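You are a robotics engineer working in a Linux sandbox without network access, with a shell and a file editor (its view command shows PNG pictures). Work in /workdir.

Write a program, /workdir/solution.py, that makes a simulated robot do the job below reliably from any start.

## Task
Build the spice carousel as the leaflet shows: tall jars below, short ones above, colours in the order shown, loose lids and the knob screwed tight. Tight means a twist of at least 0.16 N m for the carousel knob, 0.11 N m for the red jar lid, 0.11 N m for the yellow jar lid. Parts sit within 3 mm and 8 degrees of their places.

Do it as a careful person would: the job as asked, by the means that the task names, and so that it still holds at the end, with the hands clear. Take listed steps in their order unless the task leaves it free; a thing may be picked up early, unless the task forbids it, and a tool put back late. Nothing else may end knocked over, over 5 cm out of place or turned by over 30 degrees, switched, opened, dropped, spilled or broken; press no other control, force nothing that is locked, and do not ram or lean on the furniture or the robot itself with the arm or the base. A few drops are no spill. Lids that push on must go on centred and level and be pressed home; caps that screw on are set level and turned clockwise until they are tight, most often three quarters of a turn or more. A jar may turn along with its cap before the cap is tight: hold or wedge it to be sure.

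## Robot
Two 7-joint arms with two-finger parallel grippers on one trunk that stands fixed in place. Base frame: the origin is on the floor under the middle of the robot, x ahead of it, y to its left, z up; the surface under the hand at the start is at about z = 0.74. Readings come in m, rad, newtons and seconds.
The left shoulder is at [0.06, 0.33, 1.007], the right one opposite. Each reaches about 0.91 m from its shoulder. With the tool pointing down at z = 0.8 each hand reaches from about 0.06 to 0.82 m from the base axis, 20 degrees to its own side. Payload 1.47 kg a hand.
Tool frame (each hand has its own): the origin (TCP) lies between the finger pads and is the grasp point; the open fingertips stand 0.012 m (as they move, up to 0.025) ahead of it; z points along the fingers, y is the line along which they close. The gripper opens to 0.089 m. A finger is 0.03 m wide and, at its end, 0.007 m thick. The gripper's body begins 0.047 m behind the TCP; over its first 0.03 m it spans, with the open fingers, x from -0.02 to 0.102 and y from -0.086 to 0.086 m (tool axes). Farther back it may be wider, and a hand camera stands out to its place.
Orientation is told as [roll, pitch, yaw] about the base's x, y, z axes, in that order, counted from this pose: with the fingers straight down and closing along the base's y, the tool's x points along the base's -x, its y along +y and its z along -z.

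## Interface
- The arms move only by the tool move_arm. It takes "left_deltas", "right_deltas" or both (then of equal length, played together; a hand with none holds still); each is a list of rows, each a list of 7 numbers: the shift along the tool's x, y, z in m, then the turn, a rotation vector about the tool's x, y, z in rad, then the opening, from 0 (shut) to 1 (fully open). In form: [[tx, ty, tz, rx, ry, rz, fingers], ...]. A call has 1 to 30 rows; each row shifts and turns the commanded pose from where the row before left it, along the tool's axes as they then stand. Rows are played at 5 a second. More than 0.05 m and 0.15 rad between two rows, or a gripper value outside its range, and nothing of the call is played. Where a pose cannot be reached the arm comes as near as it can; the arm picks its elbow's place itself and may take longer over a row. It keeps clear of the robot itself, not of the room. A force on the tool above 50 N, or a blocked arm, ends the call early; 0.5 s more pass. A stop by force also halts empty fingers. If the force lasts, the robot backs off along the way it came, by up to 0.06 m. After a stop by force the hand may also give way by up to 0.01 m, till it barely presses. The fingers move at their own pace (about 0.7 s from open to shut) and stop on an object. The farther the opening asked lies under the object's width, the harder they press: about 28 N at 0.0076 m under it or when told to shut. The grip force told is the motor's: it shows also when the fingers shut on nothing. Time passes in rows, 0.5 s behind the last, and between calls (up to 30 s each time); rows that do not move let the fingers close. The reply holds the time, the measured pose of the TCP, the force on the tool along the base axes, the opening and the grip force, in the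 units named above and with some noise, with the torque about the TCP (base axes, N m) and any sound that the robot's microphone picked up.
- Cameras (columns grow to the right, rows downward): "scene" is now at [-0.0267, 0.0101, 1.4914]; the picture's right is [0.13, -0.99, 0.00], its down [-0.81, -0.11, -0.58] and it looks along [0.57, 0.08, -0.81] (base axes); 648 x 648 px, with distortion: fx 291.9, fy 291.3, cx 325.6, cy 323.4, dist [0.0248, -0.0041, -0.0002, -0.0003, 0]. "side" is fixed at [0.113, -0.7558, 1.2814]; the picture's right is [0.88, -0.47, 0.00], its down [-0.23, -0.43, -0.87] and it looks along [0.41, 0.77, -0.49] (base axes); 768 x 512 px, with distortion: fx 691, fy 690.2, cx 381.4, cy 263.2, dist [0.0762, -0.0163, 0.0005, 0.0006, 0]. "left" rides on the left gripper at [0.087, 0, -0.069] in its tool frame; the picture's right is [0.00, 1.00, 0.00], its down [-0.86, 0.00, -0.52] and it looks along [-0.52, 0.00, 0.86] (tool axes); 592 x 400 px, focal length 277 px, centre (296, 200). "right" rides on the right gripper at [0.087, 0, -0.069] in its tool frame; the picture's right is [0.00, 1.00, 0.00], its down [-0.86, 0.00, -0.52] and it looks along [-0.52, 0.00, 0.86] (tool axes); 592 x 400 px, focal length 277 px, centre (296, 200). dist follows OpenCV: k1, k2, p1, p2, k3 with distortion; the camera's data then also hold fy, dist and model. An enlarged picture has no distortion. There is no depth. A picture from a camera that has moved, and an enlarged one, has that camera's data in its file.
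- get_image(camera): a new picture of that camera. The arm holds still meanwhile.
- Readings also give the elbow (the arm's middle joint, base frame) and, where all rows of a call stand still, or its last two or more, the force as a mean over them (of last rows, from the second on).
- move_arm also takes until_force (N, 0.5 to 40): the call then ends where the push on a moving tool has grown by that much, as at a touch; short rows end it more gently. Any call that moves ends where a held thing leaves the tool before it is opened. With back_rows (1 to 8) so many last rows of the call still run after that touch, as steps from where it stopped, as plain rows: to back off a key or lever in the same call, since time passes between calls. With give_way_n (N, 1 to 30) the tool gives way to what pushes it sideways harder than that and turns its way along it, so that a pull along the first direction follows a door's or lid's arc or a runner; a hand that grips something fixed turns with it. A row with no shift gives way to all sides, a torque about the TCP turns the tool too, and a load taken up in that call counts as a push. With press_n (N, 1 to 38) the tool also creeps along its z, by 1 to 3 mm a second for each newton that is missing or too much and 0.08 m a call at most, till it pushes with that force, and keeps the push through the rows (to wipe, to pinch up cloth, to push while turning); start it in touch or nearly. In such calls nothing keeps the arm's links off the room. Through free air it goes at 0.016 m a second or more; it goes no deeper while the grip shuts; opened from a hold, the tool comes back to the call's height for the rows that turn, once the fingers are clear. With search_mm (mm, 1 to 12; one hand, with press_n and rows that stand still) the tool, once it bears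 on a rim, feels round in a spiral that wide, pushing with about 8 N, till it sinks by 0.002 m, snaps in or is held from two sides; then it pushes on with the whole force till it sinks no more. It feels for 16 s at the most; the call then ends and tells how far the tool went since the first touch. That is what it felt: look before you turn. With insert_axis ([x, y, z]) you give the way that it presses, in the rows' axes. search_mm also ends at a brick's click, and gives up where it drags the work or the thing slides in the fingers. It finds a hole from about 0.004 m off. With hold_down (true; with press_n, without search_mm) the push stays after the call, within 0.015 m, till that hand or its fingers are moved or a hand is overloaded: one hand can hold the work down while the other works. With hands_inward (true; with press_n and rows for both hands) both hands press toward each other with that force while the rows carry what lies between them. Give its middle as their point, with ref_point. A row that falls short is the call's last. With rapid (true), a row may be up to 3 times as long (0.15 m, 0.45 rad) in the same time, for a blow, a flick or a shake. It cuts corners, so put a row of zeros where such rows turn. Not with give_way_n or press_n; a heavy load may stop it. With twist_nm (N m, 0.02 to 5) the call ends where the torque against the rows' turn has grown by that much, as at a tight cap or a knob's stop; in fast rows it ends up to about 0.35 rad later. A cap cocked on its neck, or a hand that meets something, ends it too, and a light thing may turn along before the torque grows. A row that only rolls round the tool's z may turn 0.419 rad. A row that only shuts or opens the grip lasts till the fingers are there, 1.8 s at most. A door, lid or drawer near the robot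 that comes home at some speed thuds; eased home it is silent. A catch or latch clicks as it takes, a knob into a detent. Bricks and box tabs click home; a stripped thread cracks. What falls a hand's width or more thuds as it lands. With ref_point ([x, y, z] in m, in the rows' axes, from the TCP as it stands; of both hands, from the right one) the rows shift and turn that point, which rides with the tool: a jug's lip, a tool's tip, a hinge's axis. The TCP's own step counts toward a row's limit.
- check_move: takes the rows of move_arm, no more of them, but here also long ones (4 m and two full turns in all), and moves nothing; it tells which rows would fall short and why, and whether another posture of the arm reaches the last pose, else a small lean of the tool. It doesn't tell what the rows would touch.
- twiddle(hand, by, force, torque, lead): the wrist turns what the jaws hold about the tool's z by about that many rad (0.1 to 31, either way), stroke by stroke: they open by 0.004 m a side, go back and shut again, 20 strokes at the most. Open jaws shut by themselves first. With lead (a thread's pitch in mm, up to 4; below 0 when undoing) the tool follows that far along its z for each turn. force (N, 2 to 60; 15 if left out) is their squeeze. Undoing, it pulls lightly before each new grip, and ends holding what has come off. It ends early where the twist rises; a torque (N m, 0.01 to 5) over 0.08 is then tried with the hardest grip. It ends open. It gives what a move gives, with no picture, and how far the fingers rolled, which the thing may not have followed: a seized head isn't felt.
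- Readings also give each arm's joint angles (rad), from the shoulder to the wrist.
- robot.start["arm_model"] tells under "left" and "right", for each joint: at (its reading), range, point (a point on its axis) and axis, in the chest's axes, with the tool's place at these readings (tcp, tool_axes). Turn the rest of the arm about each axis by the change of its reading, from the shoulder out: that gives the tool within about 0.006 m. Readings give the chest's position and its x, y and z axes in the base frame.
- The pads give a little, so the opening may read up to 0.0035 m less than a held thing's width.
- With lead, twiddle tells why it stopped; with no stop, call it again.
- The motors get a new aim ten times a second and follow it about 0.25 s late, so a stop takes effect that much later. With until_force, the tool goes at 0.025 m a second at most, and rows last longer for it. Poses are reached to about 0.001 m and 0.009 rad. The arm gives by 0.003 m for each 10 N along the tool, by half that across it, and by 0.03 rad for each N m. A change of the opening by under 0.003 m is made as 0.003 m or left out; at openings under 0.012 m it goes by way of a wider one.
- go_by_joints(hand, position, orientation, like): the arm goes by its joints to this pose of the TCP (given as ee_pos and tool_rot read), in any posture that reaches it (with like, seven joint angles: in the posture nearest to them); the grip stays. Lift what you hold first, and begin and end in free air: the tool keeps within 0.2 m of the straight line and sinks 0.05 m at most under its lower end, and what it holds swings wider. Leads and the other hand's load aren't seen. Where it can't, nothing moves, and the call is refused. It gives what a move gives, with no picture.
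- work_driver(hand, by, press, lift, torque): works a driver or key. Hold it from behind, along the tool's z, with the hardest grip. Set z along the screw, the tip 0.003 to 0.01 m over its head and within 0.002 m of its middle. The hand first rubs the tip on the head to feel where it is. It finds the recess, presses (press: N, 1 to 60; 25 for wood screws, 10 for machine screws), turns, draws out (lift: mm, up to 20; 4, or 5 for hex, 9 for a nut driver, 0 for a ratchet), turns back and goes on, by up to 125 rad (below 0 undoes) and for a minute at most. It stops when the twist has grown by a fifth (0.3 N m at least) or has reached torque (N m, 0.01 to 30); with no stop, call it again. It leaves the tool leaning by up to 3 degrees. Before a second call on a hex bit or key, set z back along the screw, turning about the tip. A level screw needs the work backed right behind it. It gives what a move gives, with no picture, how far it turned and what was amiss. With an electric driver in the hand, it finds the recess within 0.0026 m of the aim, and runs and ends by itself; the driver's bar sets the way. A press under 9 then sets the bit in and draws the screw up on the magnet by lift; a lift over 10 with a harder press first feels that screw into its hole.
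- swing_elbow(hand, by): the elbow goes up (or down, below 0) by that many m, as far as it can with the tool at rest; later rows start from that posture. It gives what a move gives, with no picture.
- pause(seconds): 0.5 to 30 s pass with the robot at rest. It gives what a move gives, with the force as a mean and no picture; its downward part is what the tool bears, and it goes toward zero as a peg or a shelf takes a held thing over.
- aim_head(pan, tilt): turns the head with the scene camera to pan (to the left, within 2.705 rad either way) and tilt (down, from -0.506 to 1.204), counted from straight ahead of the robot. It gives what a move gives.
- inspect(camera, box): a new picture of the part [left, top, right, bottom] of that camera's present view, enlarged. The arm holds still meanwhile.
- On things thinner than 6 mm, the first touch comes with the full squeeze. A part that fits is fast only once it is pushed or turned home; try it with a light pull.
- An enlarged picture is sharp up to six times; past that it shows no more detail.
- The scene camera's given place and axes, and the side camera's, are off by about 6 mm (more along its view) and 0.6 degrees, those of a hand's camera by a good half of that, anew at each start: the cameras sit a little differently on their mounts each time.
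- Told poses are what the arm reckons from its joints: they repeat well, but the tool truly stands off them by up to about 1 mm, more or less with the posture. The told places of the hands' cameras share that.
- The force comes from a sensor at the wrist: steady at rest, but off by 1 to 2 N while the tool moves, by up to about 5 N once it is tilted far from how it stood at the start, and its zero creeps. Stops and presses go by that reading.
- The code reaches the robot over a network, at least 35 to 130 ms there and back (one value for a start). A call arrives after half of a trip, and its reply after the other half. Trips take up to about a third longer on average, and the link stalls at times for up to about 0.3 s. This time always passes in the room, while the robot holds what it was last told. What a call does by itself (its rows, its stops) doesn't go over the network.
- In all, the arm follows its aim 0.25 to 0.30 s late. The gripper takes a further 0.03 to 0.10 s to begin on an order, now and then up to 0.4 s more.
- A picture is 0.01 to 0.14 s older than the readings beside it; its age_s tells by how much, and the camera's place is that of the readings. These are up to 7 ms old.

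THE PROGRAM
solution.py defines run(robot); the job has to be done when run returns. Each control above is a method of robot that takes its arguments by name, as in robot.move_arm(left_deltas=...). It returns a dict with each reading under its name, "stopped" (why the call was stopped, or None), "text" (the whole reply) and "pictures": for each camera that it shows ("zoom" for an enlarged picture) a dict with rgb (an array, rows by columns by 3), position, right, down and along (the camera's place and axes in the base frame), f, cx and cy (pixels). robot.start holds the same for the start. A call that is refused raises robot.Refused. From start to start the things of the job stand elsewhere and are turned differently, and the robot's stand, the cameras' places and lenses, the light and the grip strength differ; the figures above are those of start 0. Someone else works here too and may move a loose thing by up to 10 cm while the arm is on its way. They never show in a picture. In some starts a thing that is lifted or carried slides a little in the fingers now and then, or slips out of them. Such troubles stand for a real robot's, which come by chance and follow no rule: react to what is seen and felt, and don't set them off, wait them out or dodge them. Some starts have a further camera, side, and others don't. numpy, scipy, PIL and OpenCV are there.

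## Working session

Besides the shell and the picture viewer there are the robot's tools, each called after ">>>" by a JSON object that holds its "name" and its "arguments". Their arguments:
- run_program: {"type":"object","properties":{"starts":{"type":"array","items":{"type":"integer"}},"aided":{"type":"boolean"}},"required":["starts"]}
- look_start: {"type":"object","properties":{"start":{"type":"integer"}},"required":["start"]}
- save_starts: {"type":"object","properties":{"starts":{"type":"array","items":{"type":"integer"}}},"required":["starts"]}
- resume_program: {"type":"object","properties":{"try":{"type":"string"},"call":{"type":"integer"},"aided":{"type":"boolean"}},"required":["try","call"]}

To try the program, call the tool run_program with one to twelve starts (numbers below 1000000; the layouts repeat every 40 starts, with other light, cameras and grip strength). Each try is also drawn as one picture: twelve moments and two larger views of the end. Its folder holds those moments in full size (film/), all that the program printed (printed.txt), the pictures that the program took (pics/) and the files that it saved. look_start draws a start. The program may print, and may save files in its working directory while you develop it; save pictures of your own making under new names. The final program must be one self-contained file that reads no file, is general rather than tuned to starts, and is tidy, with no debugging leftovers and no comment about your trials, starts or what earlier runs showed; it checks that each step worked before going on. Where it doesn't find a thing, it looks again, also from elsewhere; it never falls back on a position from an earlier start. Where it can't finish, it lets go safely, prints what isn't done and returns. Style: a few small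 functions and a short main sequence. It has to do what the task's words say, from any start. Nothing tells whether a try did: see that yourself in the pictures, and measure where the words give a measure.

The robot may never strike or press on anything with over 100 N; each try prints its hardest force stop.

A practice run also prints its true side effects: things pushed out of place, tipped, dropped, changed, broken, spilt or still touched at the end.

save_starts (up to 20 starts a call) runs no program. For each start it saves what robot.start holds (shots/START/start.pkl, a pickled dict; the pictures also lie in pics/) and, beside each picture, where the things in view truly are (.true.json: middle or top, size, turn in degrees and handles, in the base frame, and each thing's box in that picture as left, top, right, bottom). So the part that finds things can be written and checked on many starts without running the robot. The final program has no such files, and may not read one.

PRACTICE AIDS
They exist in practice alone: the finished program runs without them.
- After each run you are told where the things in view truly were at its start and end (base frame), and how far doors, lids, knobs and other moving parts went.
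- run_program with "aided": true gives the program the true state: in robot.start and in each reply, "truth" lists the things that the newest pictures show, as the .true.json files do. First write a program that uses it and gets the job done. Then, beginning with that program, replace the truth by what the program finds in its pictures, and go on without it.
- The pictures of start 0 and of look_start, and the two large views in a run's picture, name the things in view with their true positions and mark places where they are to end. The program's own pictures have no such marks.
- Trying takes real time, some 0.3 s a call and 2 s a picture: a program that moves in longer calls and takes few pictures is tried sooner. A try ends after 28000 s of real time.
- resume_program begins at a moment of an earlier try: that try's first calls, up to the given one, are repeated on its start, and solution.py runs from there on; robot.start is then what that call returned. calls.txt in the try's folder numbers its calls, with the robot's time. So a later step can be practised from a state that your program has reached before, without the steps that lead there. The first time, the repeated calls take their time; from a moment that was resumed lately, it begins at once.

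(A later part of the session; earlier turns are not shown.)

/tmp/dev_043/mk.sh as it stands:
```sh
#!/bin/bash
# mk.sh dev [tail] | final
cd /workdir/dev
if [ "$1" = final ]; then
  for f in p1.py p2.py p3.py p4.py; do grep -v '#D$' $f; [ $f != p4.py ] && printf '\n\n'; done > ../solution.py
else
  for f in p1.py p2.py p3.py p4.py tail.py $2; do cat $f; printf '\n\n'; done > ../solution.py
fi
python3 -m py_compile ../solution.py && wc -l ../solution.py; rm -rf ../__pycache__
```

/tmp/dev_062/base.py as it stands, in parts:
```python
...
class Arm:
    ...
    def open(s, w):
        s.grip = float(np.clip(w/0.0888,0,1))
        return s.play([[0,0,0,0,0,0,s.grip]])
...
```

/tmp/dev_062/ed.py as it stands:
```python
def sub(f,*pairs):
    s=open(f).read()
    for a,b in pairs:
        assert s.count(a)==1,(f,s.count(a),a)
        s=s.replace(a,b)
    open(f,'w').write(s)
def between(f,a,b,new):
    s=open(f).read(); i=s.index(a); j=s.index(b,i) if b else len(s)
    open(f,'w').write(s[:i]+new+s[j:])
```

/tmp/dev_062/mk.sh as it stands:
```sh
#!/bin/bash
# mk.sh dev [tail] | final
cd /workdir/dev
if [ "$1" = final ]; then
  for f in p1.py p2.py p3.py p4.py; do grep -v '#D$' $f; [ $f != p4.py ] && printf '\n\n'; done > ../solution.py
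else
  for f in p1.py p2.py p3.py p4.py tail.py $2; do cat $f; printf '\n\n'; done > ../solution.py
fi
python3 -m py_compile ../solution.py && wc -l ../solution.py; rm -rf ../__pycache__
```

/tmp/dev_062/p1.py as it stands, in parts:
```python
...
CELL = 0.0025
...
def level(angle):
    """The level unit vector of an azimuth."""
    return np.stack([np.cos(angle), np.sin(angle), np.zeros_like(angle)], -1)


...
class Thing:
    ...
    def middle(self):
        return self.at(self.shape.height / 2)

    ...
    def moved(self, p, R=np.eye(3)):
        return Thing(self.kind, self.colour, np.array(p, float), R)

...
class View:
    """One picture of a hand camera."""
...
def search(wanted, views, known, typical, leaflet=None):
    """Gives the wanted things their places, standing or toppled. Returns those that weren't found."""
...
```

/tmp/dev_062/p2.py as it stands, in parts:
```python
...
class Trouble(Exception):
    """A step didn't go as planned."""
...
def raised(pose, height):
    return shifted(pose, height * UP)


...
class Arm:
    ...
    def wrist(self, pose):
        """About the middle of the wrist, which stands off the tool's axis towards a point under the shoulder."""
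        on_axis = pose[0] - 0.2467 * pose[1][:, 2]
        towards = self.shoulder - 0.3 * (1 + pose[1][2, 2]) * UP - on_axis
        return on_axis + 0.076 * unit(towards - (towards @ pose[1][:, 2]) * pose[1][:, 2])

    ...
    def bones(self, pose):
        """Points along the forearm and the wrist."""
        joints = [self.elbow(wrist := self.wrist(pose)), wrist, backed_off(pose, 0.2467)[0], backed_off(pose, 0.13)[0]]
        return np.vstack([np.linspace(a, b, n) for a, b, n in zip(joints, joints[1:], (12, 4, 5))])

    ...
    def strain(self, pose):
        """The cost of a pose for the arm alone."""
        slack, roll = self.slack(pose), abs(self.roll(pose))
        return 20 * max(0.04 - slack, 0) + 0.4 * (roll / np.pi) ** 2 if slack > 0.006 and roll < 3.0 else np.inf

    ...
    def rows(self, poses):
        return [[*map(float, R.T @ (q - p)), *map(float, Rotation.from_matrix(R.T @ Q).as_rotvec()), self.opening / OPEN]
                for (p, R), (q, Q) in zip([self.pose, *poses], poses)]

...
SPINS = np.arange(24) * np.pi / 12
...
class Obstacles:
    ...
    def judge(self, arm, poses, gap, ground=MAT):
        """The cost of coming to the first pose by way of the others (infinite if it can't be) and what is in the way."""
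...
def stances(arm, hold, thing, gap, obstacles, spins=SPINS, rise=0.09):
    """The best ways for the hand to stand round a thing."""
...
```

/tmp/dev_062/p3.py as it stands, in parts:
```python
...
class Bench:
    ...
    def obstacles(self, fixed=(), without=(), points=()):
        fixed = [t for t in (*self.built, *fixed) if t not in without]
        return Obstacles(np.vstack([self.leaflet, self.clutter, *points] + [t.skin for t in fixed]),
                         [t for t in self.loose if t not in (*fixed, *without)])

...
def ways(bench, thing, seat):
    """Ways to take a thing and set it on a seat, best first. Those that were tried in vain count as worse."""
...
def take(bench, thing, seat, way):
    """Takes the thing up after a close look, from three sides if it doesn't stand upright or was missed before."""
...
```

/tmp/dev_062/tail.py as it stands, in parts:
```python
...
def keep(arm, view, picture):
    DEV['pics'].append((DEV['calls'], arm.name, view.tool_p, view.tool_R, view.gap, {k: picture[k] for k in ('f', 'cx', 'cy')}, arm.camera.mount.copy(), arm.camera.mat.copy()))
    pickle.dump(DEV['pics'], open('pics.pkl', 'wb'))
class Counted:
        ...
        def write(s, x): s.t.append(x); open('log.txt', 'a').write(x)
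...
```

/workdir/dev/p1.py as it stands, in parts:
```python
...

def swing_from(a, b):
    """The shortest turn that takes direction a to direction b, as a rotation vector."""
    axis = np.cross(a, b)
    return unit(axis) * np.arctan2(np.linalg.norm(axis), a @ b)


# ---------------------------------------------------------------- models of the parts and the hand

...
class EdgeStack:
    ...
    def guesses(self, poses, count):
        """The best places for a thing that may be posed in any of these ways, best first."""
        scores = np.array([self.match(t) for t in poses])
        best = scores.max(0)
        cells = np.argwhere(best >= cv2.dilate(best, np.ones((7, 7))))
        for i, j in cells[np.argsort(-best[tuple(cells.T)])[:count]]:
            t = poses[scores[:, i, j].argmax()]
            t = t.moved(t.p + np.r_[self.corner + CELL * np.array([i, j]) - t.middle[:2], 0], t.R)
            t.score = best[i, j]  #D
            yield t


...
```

```bash
sed -n 1010,1380p /workdir/solution.py
```

```text
    fit(standing, views, STANDING, bench.things, (0.002, 0.001), cameras)
    bench.area = cv2.convexHull(np.float32([t.p[:2] for t in standing]))
    edge = max(bench.foot.p[1] + 0.49, *(t.skin[:, 1].max() + 0.004 for t in bench.loose))
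    bench.clutter = np.mgrid[0.3:0.9:0.012, 0:0.25:0.012, 0:1].reshape(3, -1).T + [0, edge, MAT + 0.04]


def resurvey(bench):
    """Looks for all loose things afresh."""
    views, missing = [], None
    for shift in (0.0, 0.04, -0.04):
        for arm in bench.arms:
            bench.park(arm)
        views += sweep(bench, shift)
        if missing is None:
            find_carousel(bench, views)
            views += count_jars(bench)
            missing = bench.loose
        missing = [t for t in missing if not confirm(bench, t, views)]
        if missing:
            missing = search(missing, views, [t for t in bench.things if t not in missing], bench.typical, bench.leaflet)
        if not missing:
            return
    raise Trouble("can't find the " + ", the ".join(map(str, missing)))


def find_carousel(bench, views):
    """Measures the carousel, and searches round its place if it isn't there."""
    try:
        check_carousel(bench, views)
    except Trouble:
        shifts = ((guess.p - bench.top.p) * [1, 1, 0] for guess in EdgeStack(views).guesses([bench.top], 20))
        shift = next((s for s in shifts if np.linalg.norm(s) < 0.12), 0)
        for part in bench.built:
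            if not part.is_jar:
                part.place(part.p + shift, part.R)
        check_carousel(bench, views)


def face_carousel(bench, arm, tilt, back, height):
    """A picture of the carousel, taken with the hand so far before it and so high over the mat."""
    heading = bearing(bench.foot.p - arm.shoulder)
    return hover(bench, arm, (bench.foot.p - back * level(heading), attitude(heading, tilt)), height)


def shows_jar(bench, jar, views, least):
    """Whether the pictures show this jar where it should be. An empty pocket has much the same outline."""
    others = [t for t in bench.things if t is not jar]
    share = fit([seen := jar.moved(jar.p, jar.R)], views, BUILT_IN, others)[0]
    return share > (least if colour_of(seen, views, others) in (jar.colour, None) else 0.9) * bench.typical


def count_jars(bench):
    """Looks at the top tray from two sides, and returns the pictures. Jars that have left it count as loose again."""
    if not (jars := bench.top.riders):
        return []
    views = [face_carousel(bench, arm, 0.9, 0.095, jars[0].at(jars[0].shape.height)[2] - MAT + 0.09) for arm in bench.arms]
    check_carousel(bench, views)
    for jar in [jar for jar in jars if not shows_jar(bench, jar, views, 0.45)]:
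        jars.remove(jar)
        bench.built.remove(jar)
        bench.loose.append(jar)
    return views


def confirm(bench, thing, views):
    """Refits a loose thing where it is thought to be. Tells whether it is there."""
    others = [t for t in bench.things if t is not thing]
    found = thing.moved(np.r_[thing.p[:2], MAT], rot(bearing(thing.R[:, 0]) * UP))
    share = fit([found], views, STANDING, others)[0] if thing.tilt < 0.03 and thing.p[2] < MAT + 0.004 else 0
    if share < 0.75 * bench.typical:
        share, found = locate(thing, views, others, 0.8 * bench.typical)
    look_alikes = thing.is_jar or thing.kind == "lid"
    if share < 0.6 * bench.typical or look_alikes and colour_of(found, views, others) not in (thing.colour, None):
        return False
    thing.place(found.p, found.R)
    return True


def strayed(bench, view):
    """Whether a standing thing that should be near and in plain view is gone from its place."""
    for thing in (t for t in bench.loose if t.tilt < 0.01 and np.linalg.norm(t.p - view.p) < 0.27):
        others = [t for t in bench.things if t is not thing]
        if view.shows(thing.skin).all() and len(thing.outline(view.p, others)[0]) > 0.8 * len(thing.outline(view.p)[0]):
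            share = fit([thing.moved(thing.p, thing.R)], [view], STANDING, others, (0.004, 0.0015))[0] / bench.typical
            if share < 0.3:
                return True
    return False


def refit(bench, part, views, held=None):
    """Measures where a part of the carousel is, and returns how much higher it seems than it should be."""
    before, R, fits = part.p, part.R, []
    others = [t for t in (*bench.things, held) if t and t not in [arm.load for arm in bench.arms]]
    for turn in (0, -0.17, 0.17, -0.35, 0.35, 0.52)[:6 if part.kind == "tray" else 1]:
        part.place(before, R @ rot(turn * UP))
        share = fit([part], views, STANDING if part is bench.foot else BUILT_IN, others)[0]
        fits.append((share - 0.05 * bool(turn), part.p, part.R))
        if share > 0.8 * bench.typical:
            break
    share, *pose = max(fits, key=lambda f: f[0])
    part.place(*pose)
    higher, ray = part.p[2] - before[2], np.mean([unit(part.at(0.04) - view.p) for view in views], 0)
    shift = -higher * ray * 6 * ray[2] / (6 * ray[2] ** 2 + 1)       # a picture tells least along its line of sight
    part.place(np.r_[(part.p + shift)[:2], before[2]], part.R)
    if share < 0.45 * bench.typical:
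        raise Trouble(f"the {part} isn't where it should be")
    return higher


def check_carousel(bench, views, jar=None, held=None):
    """Measures the top tray with its jars, or the foot before there is one, and then the one jar."""
    refit(bench, bench.top, views, held)
    for part in bench.built:
        if not part.is_jar:
            part.place(part.p + (bench.top.at(0.02) - part.at(0.02)) * [1, 1, 0], part.R)
    if jar and jar.is_jar:
        refit(bench, jar, views, held)


def slide_in_hand(bench, arm, view):
    """Measures how far the held thing lies from where it was gripped."""
    if arm.gap < arm.hold.width - 0.005:
        raise Trouble(f"the {arm.load} has slipped out of the hand")
    expected, was_down = arm.hold.carried(arm.load, arm.pose), arm.pose[1] @ -arm.origin[1][2]
    starts = [(0, -UP)] + [(sag, down) for sag in (0.005, 0.01, 0.015) for down in (-UP, was_down)]
    fits = [(fit([held := expected.moved(expected.p + sag * down, expected.R)], [view], IN_HAND)[0] - 6 * sag, held.p)
            for sag, down in starts]
    share, place = max(fits, key=lambda f: f[0])
    return (place - expected.p) * (share > 0.4 * bench.typical)


# ---------------------------------------------------------------- choosing how

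def ways(bench, thing, seat):
    """Ways to take a thing and set it on a seat, best first. Those that were tried in vain count as worse."""
    ghost, found = seat.ghost(thing), []
    rise = seat.entry + (0.07 if thing.is_jar else 0.01)
    here, there = bench.obstacles(fixed=[thing]), bench.obstacles(without=[thing])
    for (rank, hold), arm in product(enumerate(HOLDS[thing.kind][:seat.holds]), bench.arms):
        key = arm, hold, *np.rint(np.r_[thing.p, ghost.p] / 0.03)
        if bench.tried[key] < 1 and (takes := stances(arm, hold, thing, hold.width + 0.013, here)):
            extra = 0.04 * rank + 0.3 * np.linalg.norm(thing.p - arm.shoulder) + 0.05 * arm.is_parked + bench.tried[key]
            for take, put in product(takes, stances(arm, hold, ghost, hold.width + 0.006, there, rise=rise)):
                twist = 0.05 * abs(arm.roll(take.pose) - arm.roll(put.pose))
                found.append(Way(take.cost + put.cost + extra + twist, key, arm, hold, take, put))
    return sorted(found, key=lambda way: way.cost)


def free_spots(bench, thing, keep_clear):
    """Places on the mat for a thing to wait, the roomiest and handiest first."""
    others = np.vstack([t.skin[::3] for t in bench.things if t is not thing] + [bench.leaflet[::19], *keep_clear])
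    others, radius, scored, spots = others[others[:, 2] < MAT + 0.1, :2], thing.shape.r.max(), [], []
    for spot in np.mgrid[0.36:0.86:0.02, -0.4:0.5:0.02].reshape(2, -1).T:
        free = np.linalg.norm(others - spot, axis=1).min() - radius
        on_mat = cv2.pointPolygonTest(bench.area, tuple(spot), True) > radius - 0.01
        if free > 0.015 and on_mat and np.linalg.norm(spot - bench.foot.p[:2]) > 0.125 + radius:
            scored.append((min(free, 0.05) - 0.08 * np.linalg.norm(spot - [0.5, 0.3 * thing.p[1]]), spot))
    for _, spot in sorted(scored, key=lambda s: -s[0]):
        if all(np.linalg.norm(spot - s) > 0.05 for s in spots) and np.linalg.norm(spot - thing.p[:2]) > 0.03:
            spots.append(spot)
    return spots[:12]


def leads_on(bench, thing, ghost, seat):
    """Whether a thing that waited as ghost could go on from there to its seat, or at least be stood up."""
    bench.loose[bench.loose.index(thing)] = ghost
    upright = Seat(ghost.moved(np.r_[ghost.middle[:2], MAT]))
    options = ways(bench, ghost, seat) or ghost.tilt > 0.5 and ways(bench, ghost, upright)
    bench.loose[bench.loose.index(ghost)] = thing
    return bool(options)


def set_aside(bench, thing, seat=None, keep_clear=(), depth=0):
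    """Moves a thing, or what hems it in, to a free spot, from which it can go on to seat if that is given."""
    poses = [resting(thing, 0, 0)]
    if thing.tilt > 0.5:
        poses += [resting(thing, 1.47 if thing.kind == "knob" else 1.57, yaw) for yaw in (np.pi, 2.4, -2.4)]
    for crowded, pose, spot in product((False, True), poses, free_spots(bench, thing, keep_clear)):
        stop = Seat(pose.moved(pose.p + np.r_[spot - pose.middle[:2], 0], pose.R))
        if any(stop.base.holds(t.skin, 0.01).any() for t in bench.things if t is not thing):
            continue
        options = [w for w in ways(bench, thing, stop) if not w.put.blockers and (crowded and depth < 2 or not w.take.blockers)]
        if options and (seat is None or leads_on(bench, thing, stop.base, seat)):
            way = options[0]
            if way.take.blockers:
                return set_aside(bench, way.take.blockers[0], None, [hand_skin(way.take.pose, OPEN), *keep_clear], depth + 1)
            return carry(bench, thing, stop, way)
    raise Trouble(f"no way to move the {thing}")


def prepare(bench, thing, seat):
    """Makes a way from the thing to its seat, setting it or other things aside where need be."""
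    for _ in range(8):
        if thing.is_jar and thing.tilt > 0.01 or not (options := ways(bench, thing, seat)):
            set_aside(bench, thing, seat)
        elif blockers := options[0].take.blockers + options[0].put.blockers:
            set_aside(bench, blockers[0], None, [hand_skin(s.pose, OPEN) for s in (options[0].take, options[0].put)])
        else:
            return options[0]
    raise Trouble(f"no way to bring the {thing}")


# ---------------------------------------------------------------- handling

def hover(bench, arm, pose, height=0.05):
    """Brings the open hand over a pose, with the other one out of the way, and takes a picture."""
    bench.park(bench.partner(arm))
    arm.opening = OPEN
    bench.approach(arm, bench.clear_above(arm, raised(pose, height)))
    return arm.look()


def straddle(arm, thing, pose, opening):
    """Comes straight down round a thing."""
    arm.opening = opening
    arm.settle_at((np.r_[pose[0][:2], arm.pose[0][2]], pose[1]), 0.001)
    if arm.touch(pose) and arm.pose[0][2] > pose[0][2] + 0.003:
        raise Trouble(f"the hand met something on its way down to the {thing}")
    arm.settle_at(pose)


def lookout(bench, arm, seat, pose):
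    """The pose over a seat from which the hand sees it past what it holds."""
    aside = 0.045 * level(bearing(pose[0] - arm.shoulder) + arm.side * 2.0)
    return bench.clear_above(arm, shifted(raised(pose, seat.entry), aside * (seat.base in bench.built)))


def can_carry(bench, thing, seat, way, stops=()):
    """Whether the arm, as it stands over the thing, can take it by these stops all the way to its seat."""
    arm, stops = copy(way.arm), [way.arm.pose, *stops]
    arm.load, arm.hold, arm.opening = thing, way.hold, way.hold.width
    for end in (lookout(bench, arm, seat, way.put.pose), raised(way.put.pose, seat.entry)):
        stops += [*bench.route(arm, stops[-1], end), end]
    return arm.reaches(stops[1:] + [way.put.pose])


def take(bench, thing, seat, way):
    """Takes the thing up after a close look, from three sides if it doesn't stand upright or was missed before."""
    arm, hold, bench.plan = way.arm, way.hold, way.key
    heading, plain = bearing(thing.p - arm.shoulder), thing.tilt < 0.01 and not thing.was_missed
    sides = [(thing.middle + 0.1 * level(heading + side), attitude(heading, 0.55)) for side in (-2.2, 2.2) if not plain]
    views = [hover(bench, arm, pose, 0.1) for pose in sides if arm.slack(raised(pose, 0.1)) > 0.01]
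    views.append(hover(bench, arm, way.take.pose))
    if not confirm(bench, thing, views) or plain and (thing.tilt > 0.01 or strayed(bench, views[-1])):
        bench.tried[way.key] += 0.4
        bench.plan, thing.was_missed = None, True
        resurvey(bench)
        raise Replan
    spins = hold.spin(thing, way.take.pose) + np.array([0, -0.13, 0.13])
    found = [s for s in stances(arm, hold, thing, hold.width + 0.011, bench.obstacles(fixed=[thing]), spins) if not s.blockers]
    insist(found and can_carry(bench, thing, seat, way, [found[0].pose]))
    straddle(arm, thing, found[0].pose, hold.width + 0.012)
    arm.grip(hold.width)
    p, R = arm.origin = arm.pose
    arm.load, arm.hold = thing, Hold((thing.p - p) @ R * [1, 0, 1] + hold.p * [0, 1, 0], R.T @ thing.R, hold.width)
    arm.go(bench.clear_above(arm, raised(arm.pose, 0.03)))
    insist(can_carry(bench, thing, seat, way))


def lower(bench, arm, seat, planned):
    """Leads the held thing down on to its seat after a close look, and leaves the fingers shut."""
    thing, gripped = arm.load, arm.hold
    for missed in range(4):
        bench.travel(arm, lookout(bench, arm, seat, arm.hold.like(seat.ghost(thing), planned)))
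        view, arm.hold = arm.look(), gripped
        slide = slide_in_hand(bench, arm, view)
        sideways = (missed % 2 or thing.tilt > 0.5) and np.linalg.norm(slide[:2]) > 0.0015
        sag = max(-slide[2], 0) * (missed % 2 or slide[2] < -0.003)
        arm.hold = Hold(gripped.p + np.r_[slide[:2] * sideways, -sag] @ arm.pose[1], gripped.R, gripped.width)
        if seat.base in bench.built and seat.base is not bench.foot:
            check_carousel(bench, [view], seat.base, arm.hold.carried(thing, arm.pose))
        pose = arm.hold.like(seat.ghost(thing), planned)
        bench.travel(arm, raised(pose, seat.entry), 0.0004)
        for force in (7, 12, 12):
            arm.touch(raised(pose, -0.0015 - sag), force)
            short = arm.pose[0][2] - pose[0][2]
            if short > seat.depth - 0.003 and seat.base is bench.foot and arm.feel_for_hole():
                pose = np.r_[arm.pose[0][:2], pose[0][2]], pose[1]
            elif thing.is_jar or not 0.003 < short < seat.depth - 0.003:
                break
        lowest = arm.pose
        if short < seat.slack:
            return
        if arm.touch(raised(pose, seat.entry + 0.01), 10):        # it has caught already
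            return arm.go(lowest)
    raise Trouble(f"the {thing} doesn't go on to its seat")


def release(bench, arm):
    """Opens the fingers a little and lifts the hand clear."""
    if arm.load:
        left = arm.hold.carried(arm.load, arm.pose)
        arm.load.place(left.p, left.R)
    arm.load = None
    arm.fingers(arm.opening or arm.gap + 0.007)
    arm.go(bench.clear_above(arm, raised(arm.pose, 0.05)))
    arm.fingers(OPEN)


def carry(bench, thing, seat, way):
    """Takes the thing to a free spot."""
    take(bench, thing, seat, way)
    lower(bench, way.arm, seat, way.put.pose)
    release(bench, way.arm)
    if not confirm(bench, thing, [way.arm.look()]):
        raise Trouble(f"the {thing} didn't stay where it was put")


def bring(bench, thing, seat):
    """Takes the thing and sets it on its seat. Returns the arm, which still holds it."""
    bench.plan = (way := prepare(bench, thing, seat)).key
    if seat.base is bench.foot:                               # what the hand will hold hides the rod
        check_carousel(bench, [hover(bench, way.arm, way.put.pose, seat.entry + 0.02)])
    take(bench, thing, seat, way)
    lower(bench, way.arm, seat, way.put.pose)
    return way.arm


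# ---------------------------------------------------------------- the job

ROD_TOP = 0.171
HEIGHTS = {"ring": 0.018, "lower tray": 0.026, "sleeve": 0.056, "upper tray": 0.126, "knob": 0.156}   # over the foot's underside
THREADS = {"lid": (0.003, 0.003), "knob": (0.00125, 0.0075)}       # pitch, and depth from set on to seated
LEAST_TURN = {"lid": 6.15, "knob": 33.0}                           # what comes tight sooner isn't seated
TIGHT = 0.2
TRIES = 4


def sits_at(thing, place):
    return np.linalg.norm(thing.p - place) < 0.005 and thing.tilt < 0.15


def install(bench, thing, seat, fall=0.0):
    """Brings a part to its seat in the carousel, lets go, and checks that it sits there."""
    def place():
        return seat.ghost(thing).p - fall * UP, seat.base.R if thing.is_jar else thing.R

    if not sits_at(thing, place()[0]):
        release(bench, arm := bring(bench, thing, seat))
        views = [arm.look()]
        if thing.is_jar:
            check_carousel(bench, views)
        thing.place(*place())
        if thing.is_jar and not shows_jar(bench, thing, views, 0.72):
            raise Trouble(f"the {thing} isn't in its pocket")
        if abs(refit(bench, thing, views)) > 0.005 or not sits_at(thing, place()[0]):
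            raise Trouble(f"the {thing} doesn't sit in its place")
    thing.place(*place())
    bench.loose.remove(thing)
    bench.built.append(thing)


def thread_on(bench, part, height):
    """Puts a part on the rod. The ring slides down the last bit, since the rod leaves the hand no room there."""
    fall = 0.019 * (part.kind == "ring")
    seat = Seat(bench.foot, (height + fall) * UP, ROD_TOP - height - fall, holds=1 if part.kind == "ring" else 2)
    install(bench, part, seat, fall)


def make_room(bench):
    """Moves away the low parts that the carousel would hem in as it grows."""
    bulk = np.vstack([Shape.circle(bench.foot.p, 0.082, z)[0][::2] for z in np.arange(0.03, 0.19, 0.012)])
    for thing in [t for t in bench.loose if not t.kind.endswith(("tray", "tall")) and bench.tried[t] < 2]:
        near = bench.obstacles(fixed=[thing], points=[bulk])
        if not any(stances(arm, hold, thing, hold.width + 0.016, near) for hold in HOLDS[thing.kind] for arm in bench.arms):
            bench.tried[thing] += 1
            set_aside(bench, thing)


def pocket(tray, jar):
    return Seat(tray, POCKET_CIRCLE * level(COLOURS.index(jar.colour) * np.pi / 3) + 0.005 * UP, slack=0.0025)
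```

```bash
sed -n 1380,1730p /workdir/solution.py
```

```text
    return Seat(tray, POCKET_CIRCLE * level(COLOURS.index(jar.colour) * np.pi / 3) + 0.005 * UP, slack=0.0025)


def ways_round(bench, tray, angle):
    """Ways to swing a jar, and with it the tray, by this angle."""
    near, around, found = bench.obstacles(), bench.obstacles(without=[tray, *tray.riders]), []
    for jar, arm in product(tray.riders, bench.arms):
        for hold in HOLDS[jar.kind][:4]:
            key = arm, hold, jar, round(3 * bearing(jar.p - tray.p))
            for start in stances(arm, hold, jar, hold.width + 0.009, near):
                poses = [swung(start.pose, tray.p, angle * t) for t in (1, 0.5)]
                cost, blockers = around.judge(arm, poses, hold.width)
                cost += start.cost + arm.strain(raised(poses[0], 0.05)) + 0.2 * arm.is_parked + 2 * bench.tried[key]
                found += [(cost, key, start.pose)] * int(cost < np.inf and not blockers + start.blockers)
    return sorted(found, key=lambda way: way[0])


def turn_tray(bench, tray, angle, within):
    """Turns a tray on the rod by swinging one of its jars round."""
    goal = bearing(tray.R[:, 0]) + angle
    for _ in range(9):
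        rest = wrap(goal - bearing(tray.R[:, 0]))
        if abs(rest) < within:
            return
        steps = [rest / np.ceil(abs(rest) / most) for most in (1.35, 0.6)]
        step, options = next(((s, options) for s in steps if (options := ways_round(bench, tray, s))), (0, []))
        if not options:
            break
        _, bench.plan, pose = options[0]
        arm, hold, jar, _ = bench.plan
        check_carousel(bench, [hover(bench, arm, pose)], jar)
        path = [swung(pose, tray.p, step * t) for t in (0, 0.5, 1)]
        insist(arm.reaches([*path, raised(path[2], 0.05)]))
        straddle(arm, jar, hold.like(jar, pose), hold.width + 0.008)
        arm.grip(hold.width)
        arm.play(arc(arm.pose, tray.p, step + 0.015 * np.sign(step)))
        tray.place(tray.p, rot(step * UP) @ tray.R)
        release(bench, arm)
        check_carousel(bench, [arm.look()])
    raise Trouble("the tray doesn't turn as it should")


def turn_to_front(tray, point, side):
    """The turn that brings a point of the tray to face the shoulder on this side."""
    return wrap(bearing([0.06, 0.2 * np.sign(side), 0] - tray.p) - bearing(point - tray.p))


def cost_to_bring(bench, thing, seat):
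    return min([way.cost for way in ways(bench, thing, seat)], default=np.inf)


def add_jar(bench, tray, jars):
    """Stands the handiest of the jars in its pocket, and turns the tray first if no pocket is in easy reach."""
    def seated(jar):
        return sits_at(jar, pocket(tray, jar).ghost(jar).p)

    def turn(jar):
        return turn_to_front(tray, pocket(tray, jar).ghost(jar).p, jar.p[1])

    waiting = [jar for jar in jars if jar in bench.loose]
    if not tray.riders and not any(map(seated, waiting)):     # any pocket will do for the first
        sixths = round(turn(min(waiting, key=lambda jar: jar.tilt)) / (np.pi / 3))
        tray.place(tray.p, tray.R @ rot(sixths * np.pi / 3 * UP))
    costs = {jar: -1 if seated(jar) else cost_to_bring(bench, jar, pocket(tray, jar)) for jar in waiting}
    jar = min(waiting, key=costs.get)
    if costs[jar] > 1.5 and tray.riders:
        jar = min(waiting, key=lambda jar: abs(turn(jar)))
        turn_tray(bench, tray, turn(jar), 0.4)
    install(bench, jar, pocket(tray, jar))
    tray.riders.append(jar)
    bench.placed.add(jar)


def put_back(bench):
    while bench.lost:
        add_jar(bench, bench.top, bench.lost)


def check_jars(bench):
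    """Looks whether all jars still stand in the top tray, and puts back those that don't."""
    count_jars(bench)
    if bench.lost:
        resurvey(bench)
        put_back(bench)


def set_lid(bench, tray, jar, lid):
    """Sets a lid level on its jar."""
    seat = Seat(jar, (jar.shape.height - 0.009) * UP, holds=4)
    if cost_to_bring(bench, lid, seat) > 1.0:
        turn_tray(bench, tray, turn_to_front(tray, jar.p, lid.p[1]), 0.4)
    release(bench, arm := bring(bench, lid, seat))
    lid.place(seat.ghost(lid).p, jar.R)
    view, others = arm.look(), [t for t in bench.built if t is not jar]
    shares = [fit([t.moved(t.p, t.R)], [view], BUILT_IN, others)[0] for t in (lid, jar)]
    if shares[0] < max(0.45 * bench.typical, shares[1]):
        raise Trouble(f"the lid doesn't sit on the {jar}")
    jar.kind = jar.kind.split()[-1]
    bench.loose.remove(lid)


def stroke_start(arm, thing, start, width):
    """Takes the open fingers round a lid or knob to where a stroke starts, as deep as it has gone by now."""
    pitch, depth = THREADS[thing.kind]
    arm.opening, pose = width + 0.005, raised(start, -np.clip(thing.turned / (2 * np.pi) * pitch, 0, depth))
    arm.play([arm.pose] + arc(arm.pose, thing.p, wrap(heading_of(pose[1]) - heading_of(arm.pose[1])), step=0.14))
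    arm.settle_at(pose, 0.0007)
    arm.opening = 0.0


def stroke(arm, thing, angle, step, width, **options):
    """Turns a lid or knob clockwise by an angle and lets go. Returns whether the twist stopped it, and that twist."""
    heading, lead = heading_of(arm.pose[1]), THREADS[thing.kind][0] / (2 * np.pi)
    stopped = arm.play([arm.pose] + arc(arm.pose, thing.p, -angle, -angle * lead, step), expect_stop=True, **options)
    arm.check_grip(width)
    thing.turned += wrap(heading - heading_of(arm.pose[1]))
    twist = arm.twist(thing.p)
    arm.fingers(width + 0.005)
    return stopped, twist - arm.twist(thing.p)


def screw(arm, thing, start, sweep, width):
    """Turns a lid or knob till it is tight: in whole strokes while it runs freely, then in short and slow ones."""
    pitch, depth = THREADS[thing.kind]
    lead, firm, snug = pitch / (2 * np.pi), 0, False
    while firm < 2:
        if thing.turned * lead > depth + 0.004:
            thing.turned = 0.0
            raise Trouble(f"the {thing} doesn't come tight")
        stroke_start(arm, thing, start, width)
        angle, step, limit = (0.25, 0.03, 0.26) if snug else (sweep, 0.11, 0.14)
        stopped, twist = stroke(arm, thing, angle, step, width, twist_nm=limit)
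        firm = (firm + (stopped or twist > TIGHT)) * snug
        snug = stopped or twist > 0.08
    if thing.turned < LEAST_TURN[thing.kind]:
        while thing.turned > -1:
            stroke_start(arm, thing, swung(start, thing.p, -sweep), width)
            stroke(arm, thing, -sweep, 0.08, width)
        thing.turned = 0.0
        raise Trouble(f"the {thing} stuck before it was seated")


def gather_crew(bench, tray, jar, lid):
    """Chooses how the two hands will work on a jar's lid, clears their room and turns the jar to them."""
    for _ in range(5):
        obstacles = bench.obstacles(without=[tray, *tray.riders])
        if not (options := crews(bench.arms, tray, jar, lid_on(jar, lid), obstacles, bench.tried)):
            break
        crew = options[0]
        if not crew.blockers:
            turn_tray(bench, tray, crew.turn, 0.06)
            return crew
        set_aside(bench, crew.blockers[0], None, [hand_skin(backed_off(crew.steady, d), OPEN) for d in (0, 0.05, 0.1)])
    raise Trouble(f"no way for two hands to work on the {jar}")


def lid_on(jar, lid):
    """The lid, placed level as it is set on the jar."""
    lid.place(jar.at(jar.shape.height - 0.0095), np.eye(3))
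    return lid


def steady(bench, crew, jar):
    """Takes hold of a jar from the side, as it stands in its pocket."""
    jar.place(jar.middle - jar.shape.height / 2 * UP, np.eye(3))
    grip = min(STEADYING[jar.kind], key=lambda g: np.linalg.norm(g.R[:, 2] - crew.steady[1][2]))
    arm, pose = crew.holder, grip.like(jar, crew.steady)
    arm.opening = 0.06
    bench.approach(arm, backed_off(pose, 0.11))
    insist(arm.reaches([pose]))
    arm.settle_at(backed_off(pose, 0.05), 0.001)
    seen, across = jar.moved(jar.p, jar.R), pose[1][:, 1]
    share = fit([seen], [arm.look()], BUILT_IN, [t for t in bench.things if t is not jar])[0]
    if share < 0.45 * bench.typical:
        raise Trouble(f"the {jar} isn't where it should be")
    pose = shifted(pose, (seen.middle - jar.middle) @ across * across)
    arm.opening = 0.053
    arm.settle_at(backed_off(pose, 0.03), 0.0007)
    if arm.touch(pose):
        raise Trouble(f"the hand met something on its way to the {jar}")
    arm.settle_at(pose, 0.0007)
    if jar.kind == "short":                                   # the fingers only clear the lid if they lie on the pocket's rim
        arm.fingers(0.046)
        if not arm.play(line(pose, raised(pose, -0.022), split=22), expect_stop=True, until_force=4):
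            raise Trouble(f"the hand doesn't find the rim round the {jar}")
        arm.go(raised(arm.pose, 0.0012))                      # lets the tray come level again
    arm.grip(0.042)


def screw_lid(bench, tray, jar, lid):
    """Screws a jar's lid tight, while the other hand holds the jar."""
    crew = gather_crew(bench, tray, jar, lid)
    turner, holder, bench.plan = crew.turner, crew.holder, crew.key
    bench.park(turner)
    try:
        steady(bench, crew, jar)
        turner.opening = OPEN
        bench.approach(turner, bench.clear_above(turner, raised(crew.start, 0.04)))
        check_carousel(bench, [turner.look()], jar)
        start = crew.hold.like(lid_on(jar, lid), crew.start)
        insist(turner.reaches([start, swung(start, lid.p, -crew.sweep)]))
        straddle(turner, lid, start, 0.048)
        screw(turner, lid, start, crew.sweep, 0.043)
    finally:
        if not turner.is_parked:
            release(bench, turner)
            bench.park(turner)
        if np.linalg.norm(holder.pose[0] - jar.middle) < 0.08:
            holder.fingers(0.05)
            holder.go(backed_off(holder.pose, 0.11))
    check_carousel(bench, [holder.look()], jar)
    bench.park(holder)


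def align(bench, lower, upper):
    """Turns the upper tray till each colour stands over its own."""
    for _ in range(5):
        bench.plan = arm = min(bench.arms, key=lambda arm: arm.is_parked + 2 * bench.tried[arm])
        view = face_carousel(bench, arm, 1.3, 0.16, 0.2)
        for tray in (lower, upper):
            refit(bench, tray, [view])
        offset = wrap(bearing(lower.R[:, 0]) - bearing(upper.R[:, 0]))
        if abs(offset) < 0.025:
            return
        turn_tray(bench, upper, offset, 0.02)
    raise Trouble("the trays don't stay in line")


def set_knob(bench, knob):
    """Sets the knob on the rod and starts its thread."""
    arm = bring(bench, knob, Seat(bench.foot, (HEIGHTS["knob"] + 0.0075) * UP, 0.0075, holds=3))
    arm.play(arc(arm.pose, bench.foot.p, -0.3))
    release(bench, arm)
    bench.loose.remove(knob)
    bench.built.append(knob)


def screw_knob(bench, knob):
    """Screws the knob tight, in strokes as long as the arm allows."""
    obstacles, options = bench.obstacles(without=[knob]), []
    for key in product(bench.arms, HOLDS["knob"][:3]):
        arm, hold = key
        poses = [hold.tool(knob, spin) for spin in SPINS]
        costs = [obstacles.judge(arm, [raised(pose, h) for h in (0, -0.008)], 0.04)[0] + arm.strain(raised(pose, 0.04)) for pose in poses]
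        cost, k, sweep = best_stroke(np.array(costs) / 8, (3, 6, 9, 11)[:max(4 - int(bench.tried[key]), 1)])
        options.append((cost + 0.02 * (arm.is_parked + bench.tried[key]), key, poses[k], sweep))
    cost, bench.plan, start, sweep = min(options, key=lambda option: option[0])
    if cost == np.inf:
        raise Trouble("no way to turn the knob")
    arm, hold = bench.plan
    check_carousel(bench, [hover(bench, arm, start, 0.04)])
    knob.place(knob.p, np.eye(3))
    start = hold.like(knob, start)
    insist(arm.reaches([swung(start, knob.p, -sweep * t) for t in (0, 0.3, 0.6, 1, 0.6, 0.3, 0)]))
    straddle(arm, knob, start, hold.width + 0.01)
    screw(arm, knob, start, sweep, hold.width)
    release(bench, arm)


def let_go(bench):
    """Puts back what a hand still holds, and takes both hands out of the way."""
    for arm in sorted(bench.arms, key=lambda arm: arm.load is not None):
        if arm.load and arm.gap > arm.hold.width - 0.005:
            arm.go(bench.clear_above(arm, arm.pose))
            bench.travel(arm, raised(arm.origin, 0.03))
            arm.touch(arm.origin)
        if arm.load or not arm.is_parked:
            release(bench, arm)
        bench.park(arm)


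def withdraw(bench):
    """Leaves the work with the hands clear."""
    for _ in range(TRIES):
        with suppress(Trouble, Replan):
            return let_go(bench)


def attempt(bench, step, *parts):
    """Does a step. If something goes wrong, it clears the hands, looks over the table and starts afresh."""
    troubles, upset = 0, False
    for _ in range(6 * TRIES):
        try:
            if upset or any(arm.load for arm in bench.arms):
                let_go(bench)
            if upset:
                resurvey(bench)
            upset, bench.plan = False, None
            put_back(bench)
            step(bench, *parts)
            return True
        except Replan:
            bench.tried[bench.plan] += 1
        except Trouble as trouble:
            print(f"Trouble: {trouble}")
            bench.tried[bench.plan] += 0.4
            troubles, upset, bench.plan = troubles + 1, True, None
            if troubles == TRIES:
                break
    return False


def kit():
    """The loose parts that the leaflet lists."""
    return ([Thing(kind, "wood") for kind in ("knob", "tray", "tray")] + [Thing("ring", "white"), Thing("sleeve", "white")]
            + [Thing("lid", colour) for colour in ("yellow", "red", "red")]
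            + [Thing("open tall" if colour in ("red", "yellow") else "tall", colour) for colour in COLOURS]
            + [Thing("open short" if colour == "red" else "short", colour) for colour in COLOURS])


def leaflet_steps(bench):
    """The steps in the leaflet's order: each a name, a function and its parts."""
    def parts(name):
        return sorted((t for t in bench.loose if name in str(t)), key=lambda t: -t.p[1])

    def lid_steps(name, tray, lid):
        jar, = parts(name)
        return [(f"{jar.colour} lid of the {name.split()[-1]} jar", step, tray, jar, lid) for step in (set_lid, screw_lid)]

    lower_tray, upper_tray = parts("tray")
    return [("glide ring", thread_on, *parts("ring"), HEIGHTS["ring"]),
            ("lower tray", make_room),
            ("lower tray", thread_on, lower_tray, HEIGHTS["lower tray"]),
            *[("tall jars", add_jar, lower_tray, parts("tall"))] * 6,
            *lid_steps("yellow open tall", lower_tray, *parts("yellow lid")),
            *lid_steps("red open tall", lower_tray, parts("red lid")[0]),
            ("tall jars", check_jars),
            ("sleeve", thread_on, *parts("sleeve"), HEIGHTS["sleeve"]),
            ("upper tray", thread_on, upper_tray, HEIGHTS["upper tray"]),
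            *[("short jars", add_jar, upper_tray, parts("short"))] * 6,
            *lid_steps("red open short", upper_tray, parts("red lid")[1]),
            ("short jars", check_jars),
            ("colours over each other", align, lower_tray, upper_tray),
            ("knob", set_knob, *parts("knob")),
            ("knob", screw_knob, *parts("knob")),
            ("last check of the colours", align, lower_tray, upper_tray)]


def run(robot):
    bench = Bench(robot, Thing("foot", "wood"), kit())
    try:
        survey(bench)
    except Trouble as trouble:
        return print(f"Not done: nothing is built, since {trouble}")
    steps = leaflet_steps(bench)
    while steps and attempt(bench, *steps[0][1:]):
        steps.pop(0)
    withdraw(bench)
    if steps:
        print("Not done:", ", ".join(dict.fromkeys(name for name, *_ in steps)))
```

```bash
cd /workdir/dev; grep -n -A6 "def look" p2.py; tail -c 200 p1.py | cat -A | tail -4; head -3 p2.py; awk 'length>120 {print FILENAME": "FNR": "length}' p1.py p2.py p3.py p4.py | wc -l; awk 'length>125 && !/#D$/ {print FILENAME":"FNR": "$0}' p1.py p2.py p3.py p4.py; cat ed.py
```

```text
222:    def look(self):
223-        picture = self.robot.get_image(camera=self.name)["pictures"][self.name]
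224-        view = View(picture, self.camera, *self.pose, self.gap)
225-        keep(self, view, picture)  #D
226-        return view
227-
228-
    y, z = np.mgrid[-0.48:0.04:0.015, 0:0.28:0.015].reshape(2, -1)$
    return foot.p + np.c_[0.095 + CELL * np.argmax(edge > 0.6 * edge.max()) + 0.2 * z, y, z]$
$
$
# ---------------------------------------------------------------- the arms

OPEN = 0.0888
30
p1.py:368:         return np.mean([np.sqrt(np.maximum(total[k, ..., 0] + total[k, ..., 1], 0) / np.sum(sides == k)) for k in set(sides)], 0) ** 2
p2.py:112:         upper, fore, tool = (np.arctan2(v @ level(azimuth), v[2]) for v in (elbow - self.shoulder, wrist - elbow, pose[1][:, 2]))
p2.py:320:             if strain == np.inf or heights[:, :2].min() < 0 or heights[:, 2:].min() < 0.007 or arm.wrist(pose)[2] < ground + 0.07:
p2.py:399:                 apart = min(cdist(holder.bones(held), turner.bones(turned[k - n])).min() for n in (0, round(sweep / SPINS[1])))
p3.py:125:             if not (missing := search([t for t in bench.loose if t not in large], views, large, bench.typical, bench.leaflet)):
p3.py:318:         options = [w for w in ways(bench, thing, stop) if not w.put.blockers and (crowded and depth < 2 or not w.take.blockers)]
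p3.py:388:     found = [s for s in stances(arm, hold, thing, hold.width + 0.011, bench.obstacles(fixed=[thing]), spins) if not s.blockers]
p4.py:4: HEIGHTS = {"ring": 0.018, "lower tray": 0.026, "sleeve": 0.056, "upper tray": 0.126, "knob": 0.156}   # over the foot's underside
p4.py:241:     if jar.kind == "short":                                   # the fingers only clear the lid if they lie on the pocket's rim
p4.py:306:         costs = [obstacles.judge(arm, [raised(pose, h) for h in (0, -0.008)], 0.04)[0] + arm.strain(raised(pose, 0.04)) for pose in poses]
def sub(f,*pairs):
    s=open(f).read()
    for a,b in pairs:
        assert s.count(a)==1,(f,s.count(a),a)
        s=s.replace(a,b)
    open(f,'w').write(s)
def between(f,a,b,new):
    s=open(f).read(); i=s.index(a); j=s.index(b,i) if b else len(s)
    open(f,'w').write(s[:i]+new+s[j:])
```

```bash
cd /workdir/dev; cp -r /workdir/dev /tmp/dev_pre_tidy 2>/dev/null; cp ../solution.py /tmp/sol_pre_tidy.py
python3 - <<'EOF'
from ed import *
between('p1.py','def swing_from','# ---------------------------------------------------------------- models','')
s=open('p1.py').read().rstrip('\n')+'\n'; open('p1.py','w').write(s)
sub('p1.py',("""        return np.mean([np.sqrt(np.maximum(total[k, ..., 0] + total[k, ..., 1], 0) / np.sum(sides == k)) for k in set(sides)], 0) ** 2
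""","""        scores = [np.maximum(total[k, ..., 0] + total[k, ..., 1], 0) / np.sum(sides == k) for k in set(sides)]
        return np.mean(np.sqrt(scores), 0) ** 2
"""),
("""            t = t.moved(t.p + np.r_[self.corner + CELL * np.array([i, j]) - t.middle[:2], 0], t.R)
""","""            t = t.moved(t.p + np.r_[self.corner + CELL * np.array([i, j]) - t.middle[:2], 0], t.R)
"""))
sub('p2.py',("""        view = View(picture, self.camera, *self.pose, self.gap)
        keep(self, view, picture)  #D
        return view
""","""        keep(self, view := View(picture, self.camera, *self.pose, self.gap), picture); return view  #D
        return View(picture, self.camera, *self.pose, self.gap)
"""),
("""        upper, fore, tool = (np.arctan2(v @ level(azimuth), v[2]) for v in (elbow - self.shoulder, wrist - elbow, pose[1][:, 2]))
""","""        links = elbow - self.shoulder, wrist - elbow, pose[1][:, 2]
        upper, fore, tool = (np.arctan2(link @ level(azimuth), link[2]) for link in links)
"""),
("""            if strain == np.inf or heights[:, :2].min() < 0 or heights[:, 2:].min() < 0.007 or arm.wrist(pose)[2] < ground + 0.07:
""","""            too_low = heights[:, :2].min() < 0 or heights[:, 2:].min() < 0.007 or arm.wrist(pose)[2] < ground + 0.07
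            if strain == np.inf or too_low:
"""),
("""                apart = min(cdist(holder.bones(held), turner.bones(turned[k - n])).min() for n in (0, round(sweep / SPINS[1])))
""","""                ends = turned[k], turned[k - round(sweep / SPINS[1])]
                apart = min(cdist(holder.bones(held), turner.bones(end)).min() for end in ends)
"""))
sub('p3.py',("""            if not (missing := search([t for t in bench.loose if t not in large], views, large, bench.typical, bench.leaflet)):
""","""            small = [t for t in bench.loose if t not in large]
            if not (missing := search(small, views, large, bench.typical, bench.leaflet)):
"""),
("""        options = [w for w in ways(bench, thing, stop) if not w.put.blockers and (crowded and depth < 2 or not w.take.blockers)]
""","""        options = [w for w in ways(bench, thing, stop)
                   if not w.put.blockers and (crowded and depth < 2 or not w.take.blockers)]
"""),
("""    found = [s for s in stances(arm, hold, thing, hold.width + 0.011, bench.obstacles(fixed=[thing]), spins) if not s.blockers]
""","""    obstacles = bench.obstacles(fixed=[thing])
    found = [s for s in stances(arm, hold, thing, hold.width + 0.011, obstacles, spins) if not s.blockers]
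"""))
sub('p4.py',(""""knob": 0.156}   # over the foot's underside""",""""knob": 0.156}  # on the foot"""),
("""    if jar.kind == "short":                                   # the fingers only clear the lid if they lie on the pocket's rim
""","""    if jar.kind == "short":                                   # only on the pocket's rim do the fingers clear the lid
"""),
("""        costs = [obstacles.judge(arm, [raised(pose, h) for h in (0, -0.008)], 0.04)[0] + arm.strain(raised(pose, 0.04)) for pose in poses]
""","""        costs = [obstacles.judge(arm, [raised(pose, h) for h in (0, -0.008)], 0.04)[0] + arm.strain(raised(pose, 0.04))
                 for pose in poses]
"""))
EOF
grep -n -A8 "def guesses" p1.py | tail -5; grep -n -B1 -A3 "t = t.moved(t.p + np.r_\[self.corner" p1.py; ./mk.sh final; python3 lint.py; diff /tmp/sol_pre_tidy.py ../solution.py
```

```text
369-        cells = np.argwhere(best >= cv2.dilate(best, np.ones((7, 7))))
370-        for i, j in cells[np.argsort(-best[tuple(cells.T)])[:count]]:
371-            t = poses[scores[:, i, j].argmax()]
372-            t = t.moved(t.p + np.r_[self.corner + CELL * np.array([i, j]) - t.middle[:2], 0], t.R)
373-            t.score = best[i, j]  #D
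371-            t = poses[scores[:, i, j].argmax()]
372:            t = t.moved(t.p + np.r_[self.corner + CELL * np.array([i, j]) - t.middle[:2], 0], t.R)
373-            t.score = best[i, j]  #D
374-            yield t
375-
1728 ../solution.py
attrs stored never loaded set()
unused top run
[(37, 'fit'), (27, 'lower'), (26, 'leaflet_steps'), (25, 'steady'), (24, 'search'), (24, 'crews'), (23, 'turn_tray'), (23, 'screw_lid'), (22, 'take'), (22, 'attempt'), (21, 'screw_knob'), (20, 'edges')] 173
long lines []
314 samples.append(np.log(view.sample(view.image, view.project(seen)[None])[0] / view.camera.mat))
344 gx, gy = (cv2.Sobel(cv2.log(image + 15), -1, *d, scale=0.125) for d in ((0, 1), (1, 0)))
1673 print(f"Trouble: {trouble}")
1722 return print(f"Not done: nothing is built, since {trouble}")
1728 print("Not done:", ", ".join(dict.fromkeys(name for name, *_ in steps)))
42,47d41
< def swing_from(a, b):
<     """The shortest turn that takes direction a to direction b, as a rotation vector."""
<     axis = np.cross(a, b)
<     return unit(axis) * np.arctan2(np.linalg.norm(axis), a @ b)
< 
< 
368c362,363
<         return np.mean([np.sqrt(np.maximum(total[k, ..., 0] + total[k, ..., 1], 0) / np.sum(sides == k)) for k in set(sides)], 0) ** 2
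---
>         scores = [np.maximum(total[k, ..., 0] + total[k, ..., 1], 0) / np.sum(sides == k) for k in set(sides)]
>         return np.mean(np.sqrt(scores), 0) ** 2
482,483d476
< 
< 
595c588,589
<         upper, fore, tool = (np.arctan2(v @ level(azimuth), v[2]) for v in (elbow - self.shoulder, wrist - elbow, pose[1][:, 2]))
---
>         links = elbow - self.shoulder, wrist - elbow, pose[1][:, 2]
>         upper, fore, tool = (np.arctan2(link @ level(azimuth), link[2]) for link in links)
701,702c695
<         view = View(picture, self.camera, *self.pose, self.gap)
<         return view
---
>         return View(picture, self.camera, *self.pose, self.gap)
796c789,790
<             if strain == np.inf or heights[:, :2].min() < 0 or heights[:, 2:].min() < 0.007 or arm.wrist(pose)[2] < ground + 0.07:
---
>             too_low = heights[:, :2].min() < 0 or heights[:, 2:].min() < 0.007 or arm.wrist(pose)[2] < ground + 0.07
>             if strain == np.inf or too_low:
875c869,870
<                 apart = min(cdist(holder.bones(held), turner.bones(turned[k - n])).min() for n in (0, round(sweep / SPINS[1])))
---
>                 ends = turned[k], turned[k - round(sweep / SPINS[1])]
>                 apart = min(cdist(holder.bones(held), turner.bones(end)).min() for end in ends)
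1005c1000,1001
<             if not (missing := search([t for t in bench.loose if t not in large], views, large, bench.typical, bench.leaflet)):
---
>             small = [t for t in bench.loose if t not in large]
>             if not (missing := search(small, views, large, bench.typical, bench.leaflet)):
1191c1187,1188
<         options = [w for w in ways(bench, thing, stop) if not w.put.blockers and (crowded and depth < 2 or not w.take.blockers)]
---
>         options = [w for w in ways(bench, thing, stop)
>                    if not w.put.blockers and (crowded and depth < 2 or not w.take.blockers)]
1259c1256,1257
<     found = [s for s in stances(arm, hold, thing, hold.width + 0.011, bench.obstacles(fixed=[thing]), spins) if not s.blockers]
---
>     obstacles = bench.obstacles(fixed=[thing])
>     found = [s for s in stances(arm, hold, thing, hold.width + 0.011, obstacles, spins) if not s.blockers]
1331c1329
< HEIGHTS = {"ring": 0.018, "lower tray": 0.026, "sleeve": 0.056, "upper tray": 0.126, "knob": 0.156}   # over the foot's underside
---
> HEIGHTS = {"ring": 0.018, "lower tray": 0.026, "sleeve": 0.056, "upper tray": 0.126, "knob": 0.156}  # on the foot
1561c1559
<     if jar.kind == "short":                                   # the fingers only clear the lid if they lie on the pocket's rim
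---
>     if jar.kind == "short":                                   # only on the pocket's rim do the fingers clear the lid
1623c1621,1622
<         costs = [obstacles.judge(arm, [raised(pose, h) for h in (0, -0.008)], 0.04)[0] + arm.strain(raised(pose, 0.04)) for pose in poses]
---
>         costs = [obstacles.judge(arm, [raised(pose, h) for h in (0, -0.008)], 0.04)[0] + arm.strain(raised(pose, 0.04))
>                  for pose in poses]
```

```bash
cd /workdir/dev; python3 - <<'EOF'
from ed import *
sub('p1.py',("""            t = t.moved(t.p + np.r_[self.corner + CELL * np.array([i, j]) - t.middle[:2], 0], t.R)
            t.score = best[i, j]  #D
            yield t
""","""            yield t.moved(t.p + np.r_[self.corner + CELL * np.array([i, j]) - t.middle[:2], 0], t.R)
"""))
EOF
grep -n "\.score" *.py | head -5; grep -n -A16 "def play" p2.py
```

```text
t1.py:13:        print(g.p.round(3),round(g.score,3),colour_of(g,views,others),tint_of(g,views,others).round(2)); n+=1
t2.py:10:        if d<0.035 or (c==col and n<5): print(st,i,n,g.middle,g.R[:,2].round(2),round(float(g.score),2),c,tint_of(g,V,T),round(d*1000))
175:    def play(self, poses, expect_stop=False, **options):
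176-        """Follows the poses and comes to rest. Tells whether the move was stopped."""
177-        rows = self.rows(poses) + [[0.0] * 6 + [self.opening / OPEN]]
178-        for i in range(0, len(rows), 30):
179-            reply = self.robot.move_arm(**{f"{self.name}_deltas": rows[i:i + 30]}, **options)
180-            self.readings.update(reply)
181-            note(self, reply)  #D
182-            if reply["stopped"] and not expect_stop:
183-                raise Trouble(f"the {self.name} arm was stopped: {reply['stopped']}")
184-            if reply["stopped"]:
185-                return True
186-        return False
187-
188-    def go(self, pose, **options):
189-        return self.play(line(self.pose, pose), **options)
190-
191-    def settle_at(self, pose, within=0.0004):
```

```bash
cd /workdir/dev; python3 - <<'EOF'
from ed import *
sub('p2.py',("""            reply = self.robot.move_arm(**{f"{self.name}_deltas": rows[i:i + 30]}, **options)
""","""            try:
                reply = self.robot.move_arm(**{f"{self.name}_deltas": rows[i:i + 30]}, **options)
            except self.robot.Refused as refusal:
                raise Trouble(f"the {self.name} arm refused a move: {refusal}") from refusal
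"""))
EOF
./mk.sh final; python3 lint.py; cp ../solution.py /tmp/final_a.py
```

```text
1730 ../solution.py
attrs stored never loaded set()
unused top run
[(37, 'fit'), (27, 'lower'), (26, 'leaflet_steps'), (25, 'steady'), (24, 'search'), (24, 'crews'), (23, 'turn_tray'), (23, 'screw_lid'), (22, 'take'), (22, 'attempt'), (21, 'screw_knob'), (20, 'edges')] 173
long lines []
314 samples.append(np.log(view.sample(view.image, view.project(seen)[None])[0] / view.camera.mat))
344 gx, gy = (cv2.Sobel(cv2.log(image + 15), -1, *d, scale=0.125) for d in ((0, 1), (1, 0)))
1675 print(f"Trouble: {trouble}")
1724 return print(f"Not done: nothing is built, since {trouble}")
1730 print("Not done:", ", ".join(dict.fromkeys(name for name, *_ in steps)))
```

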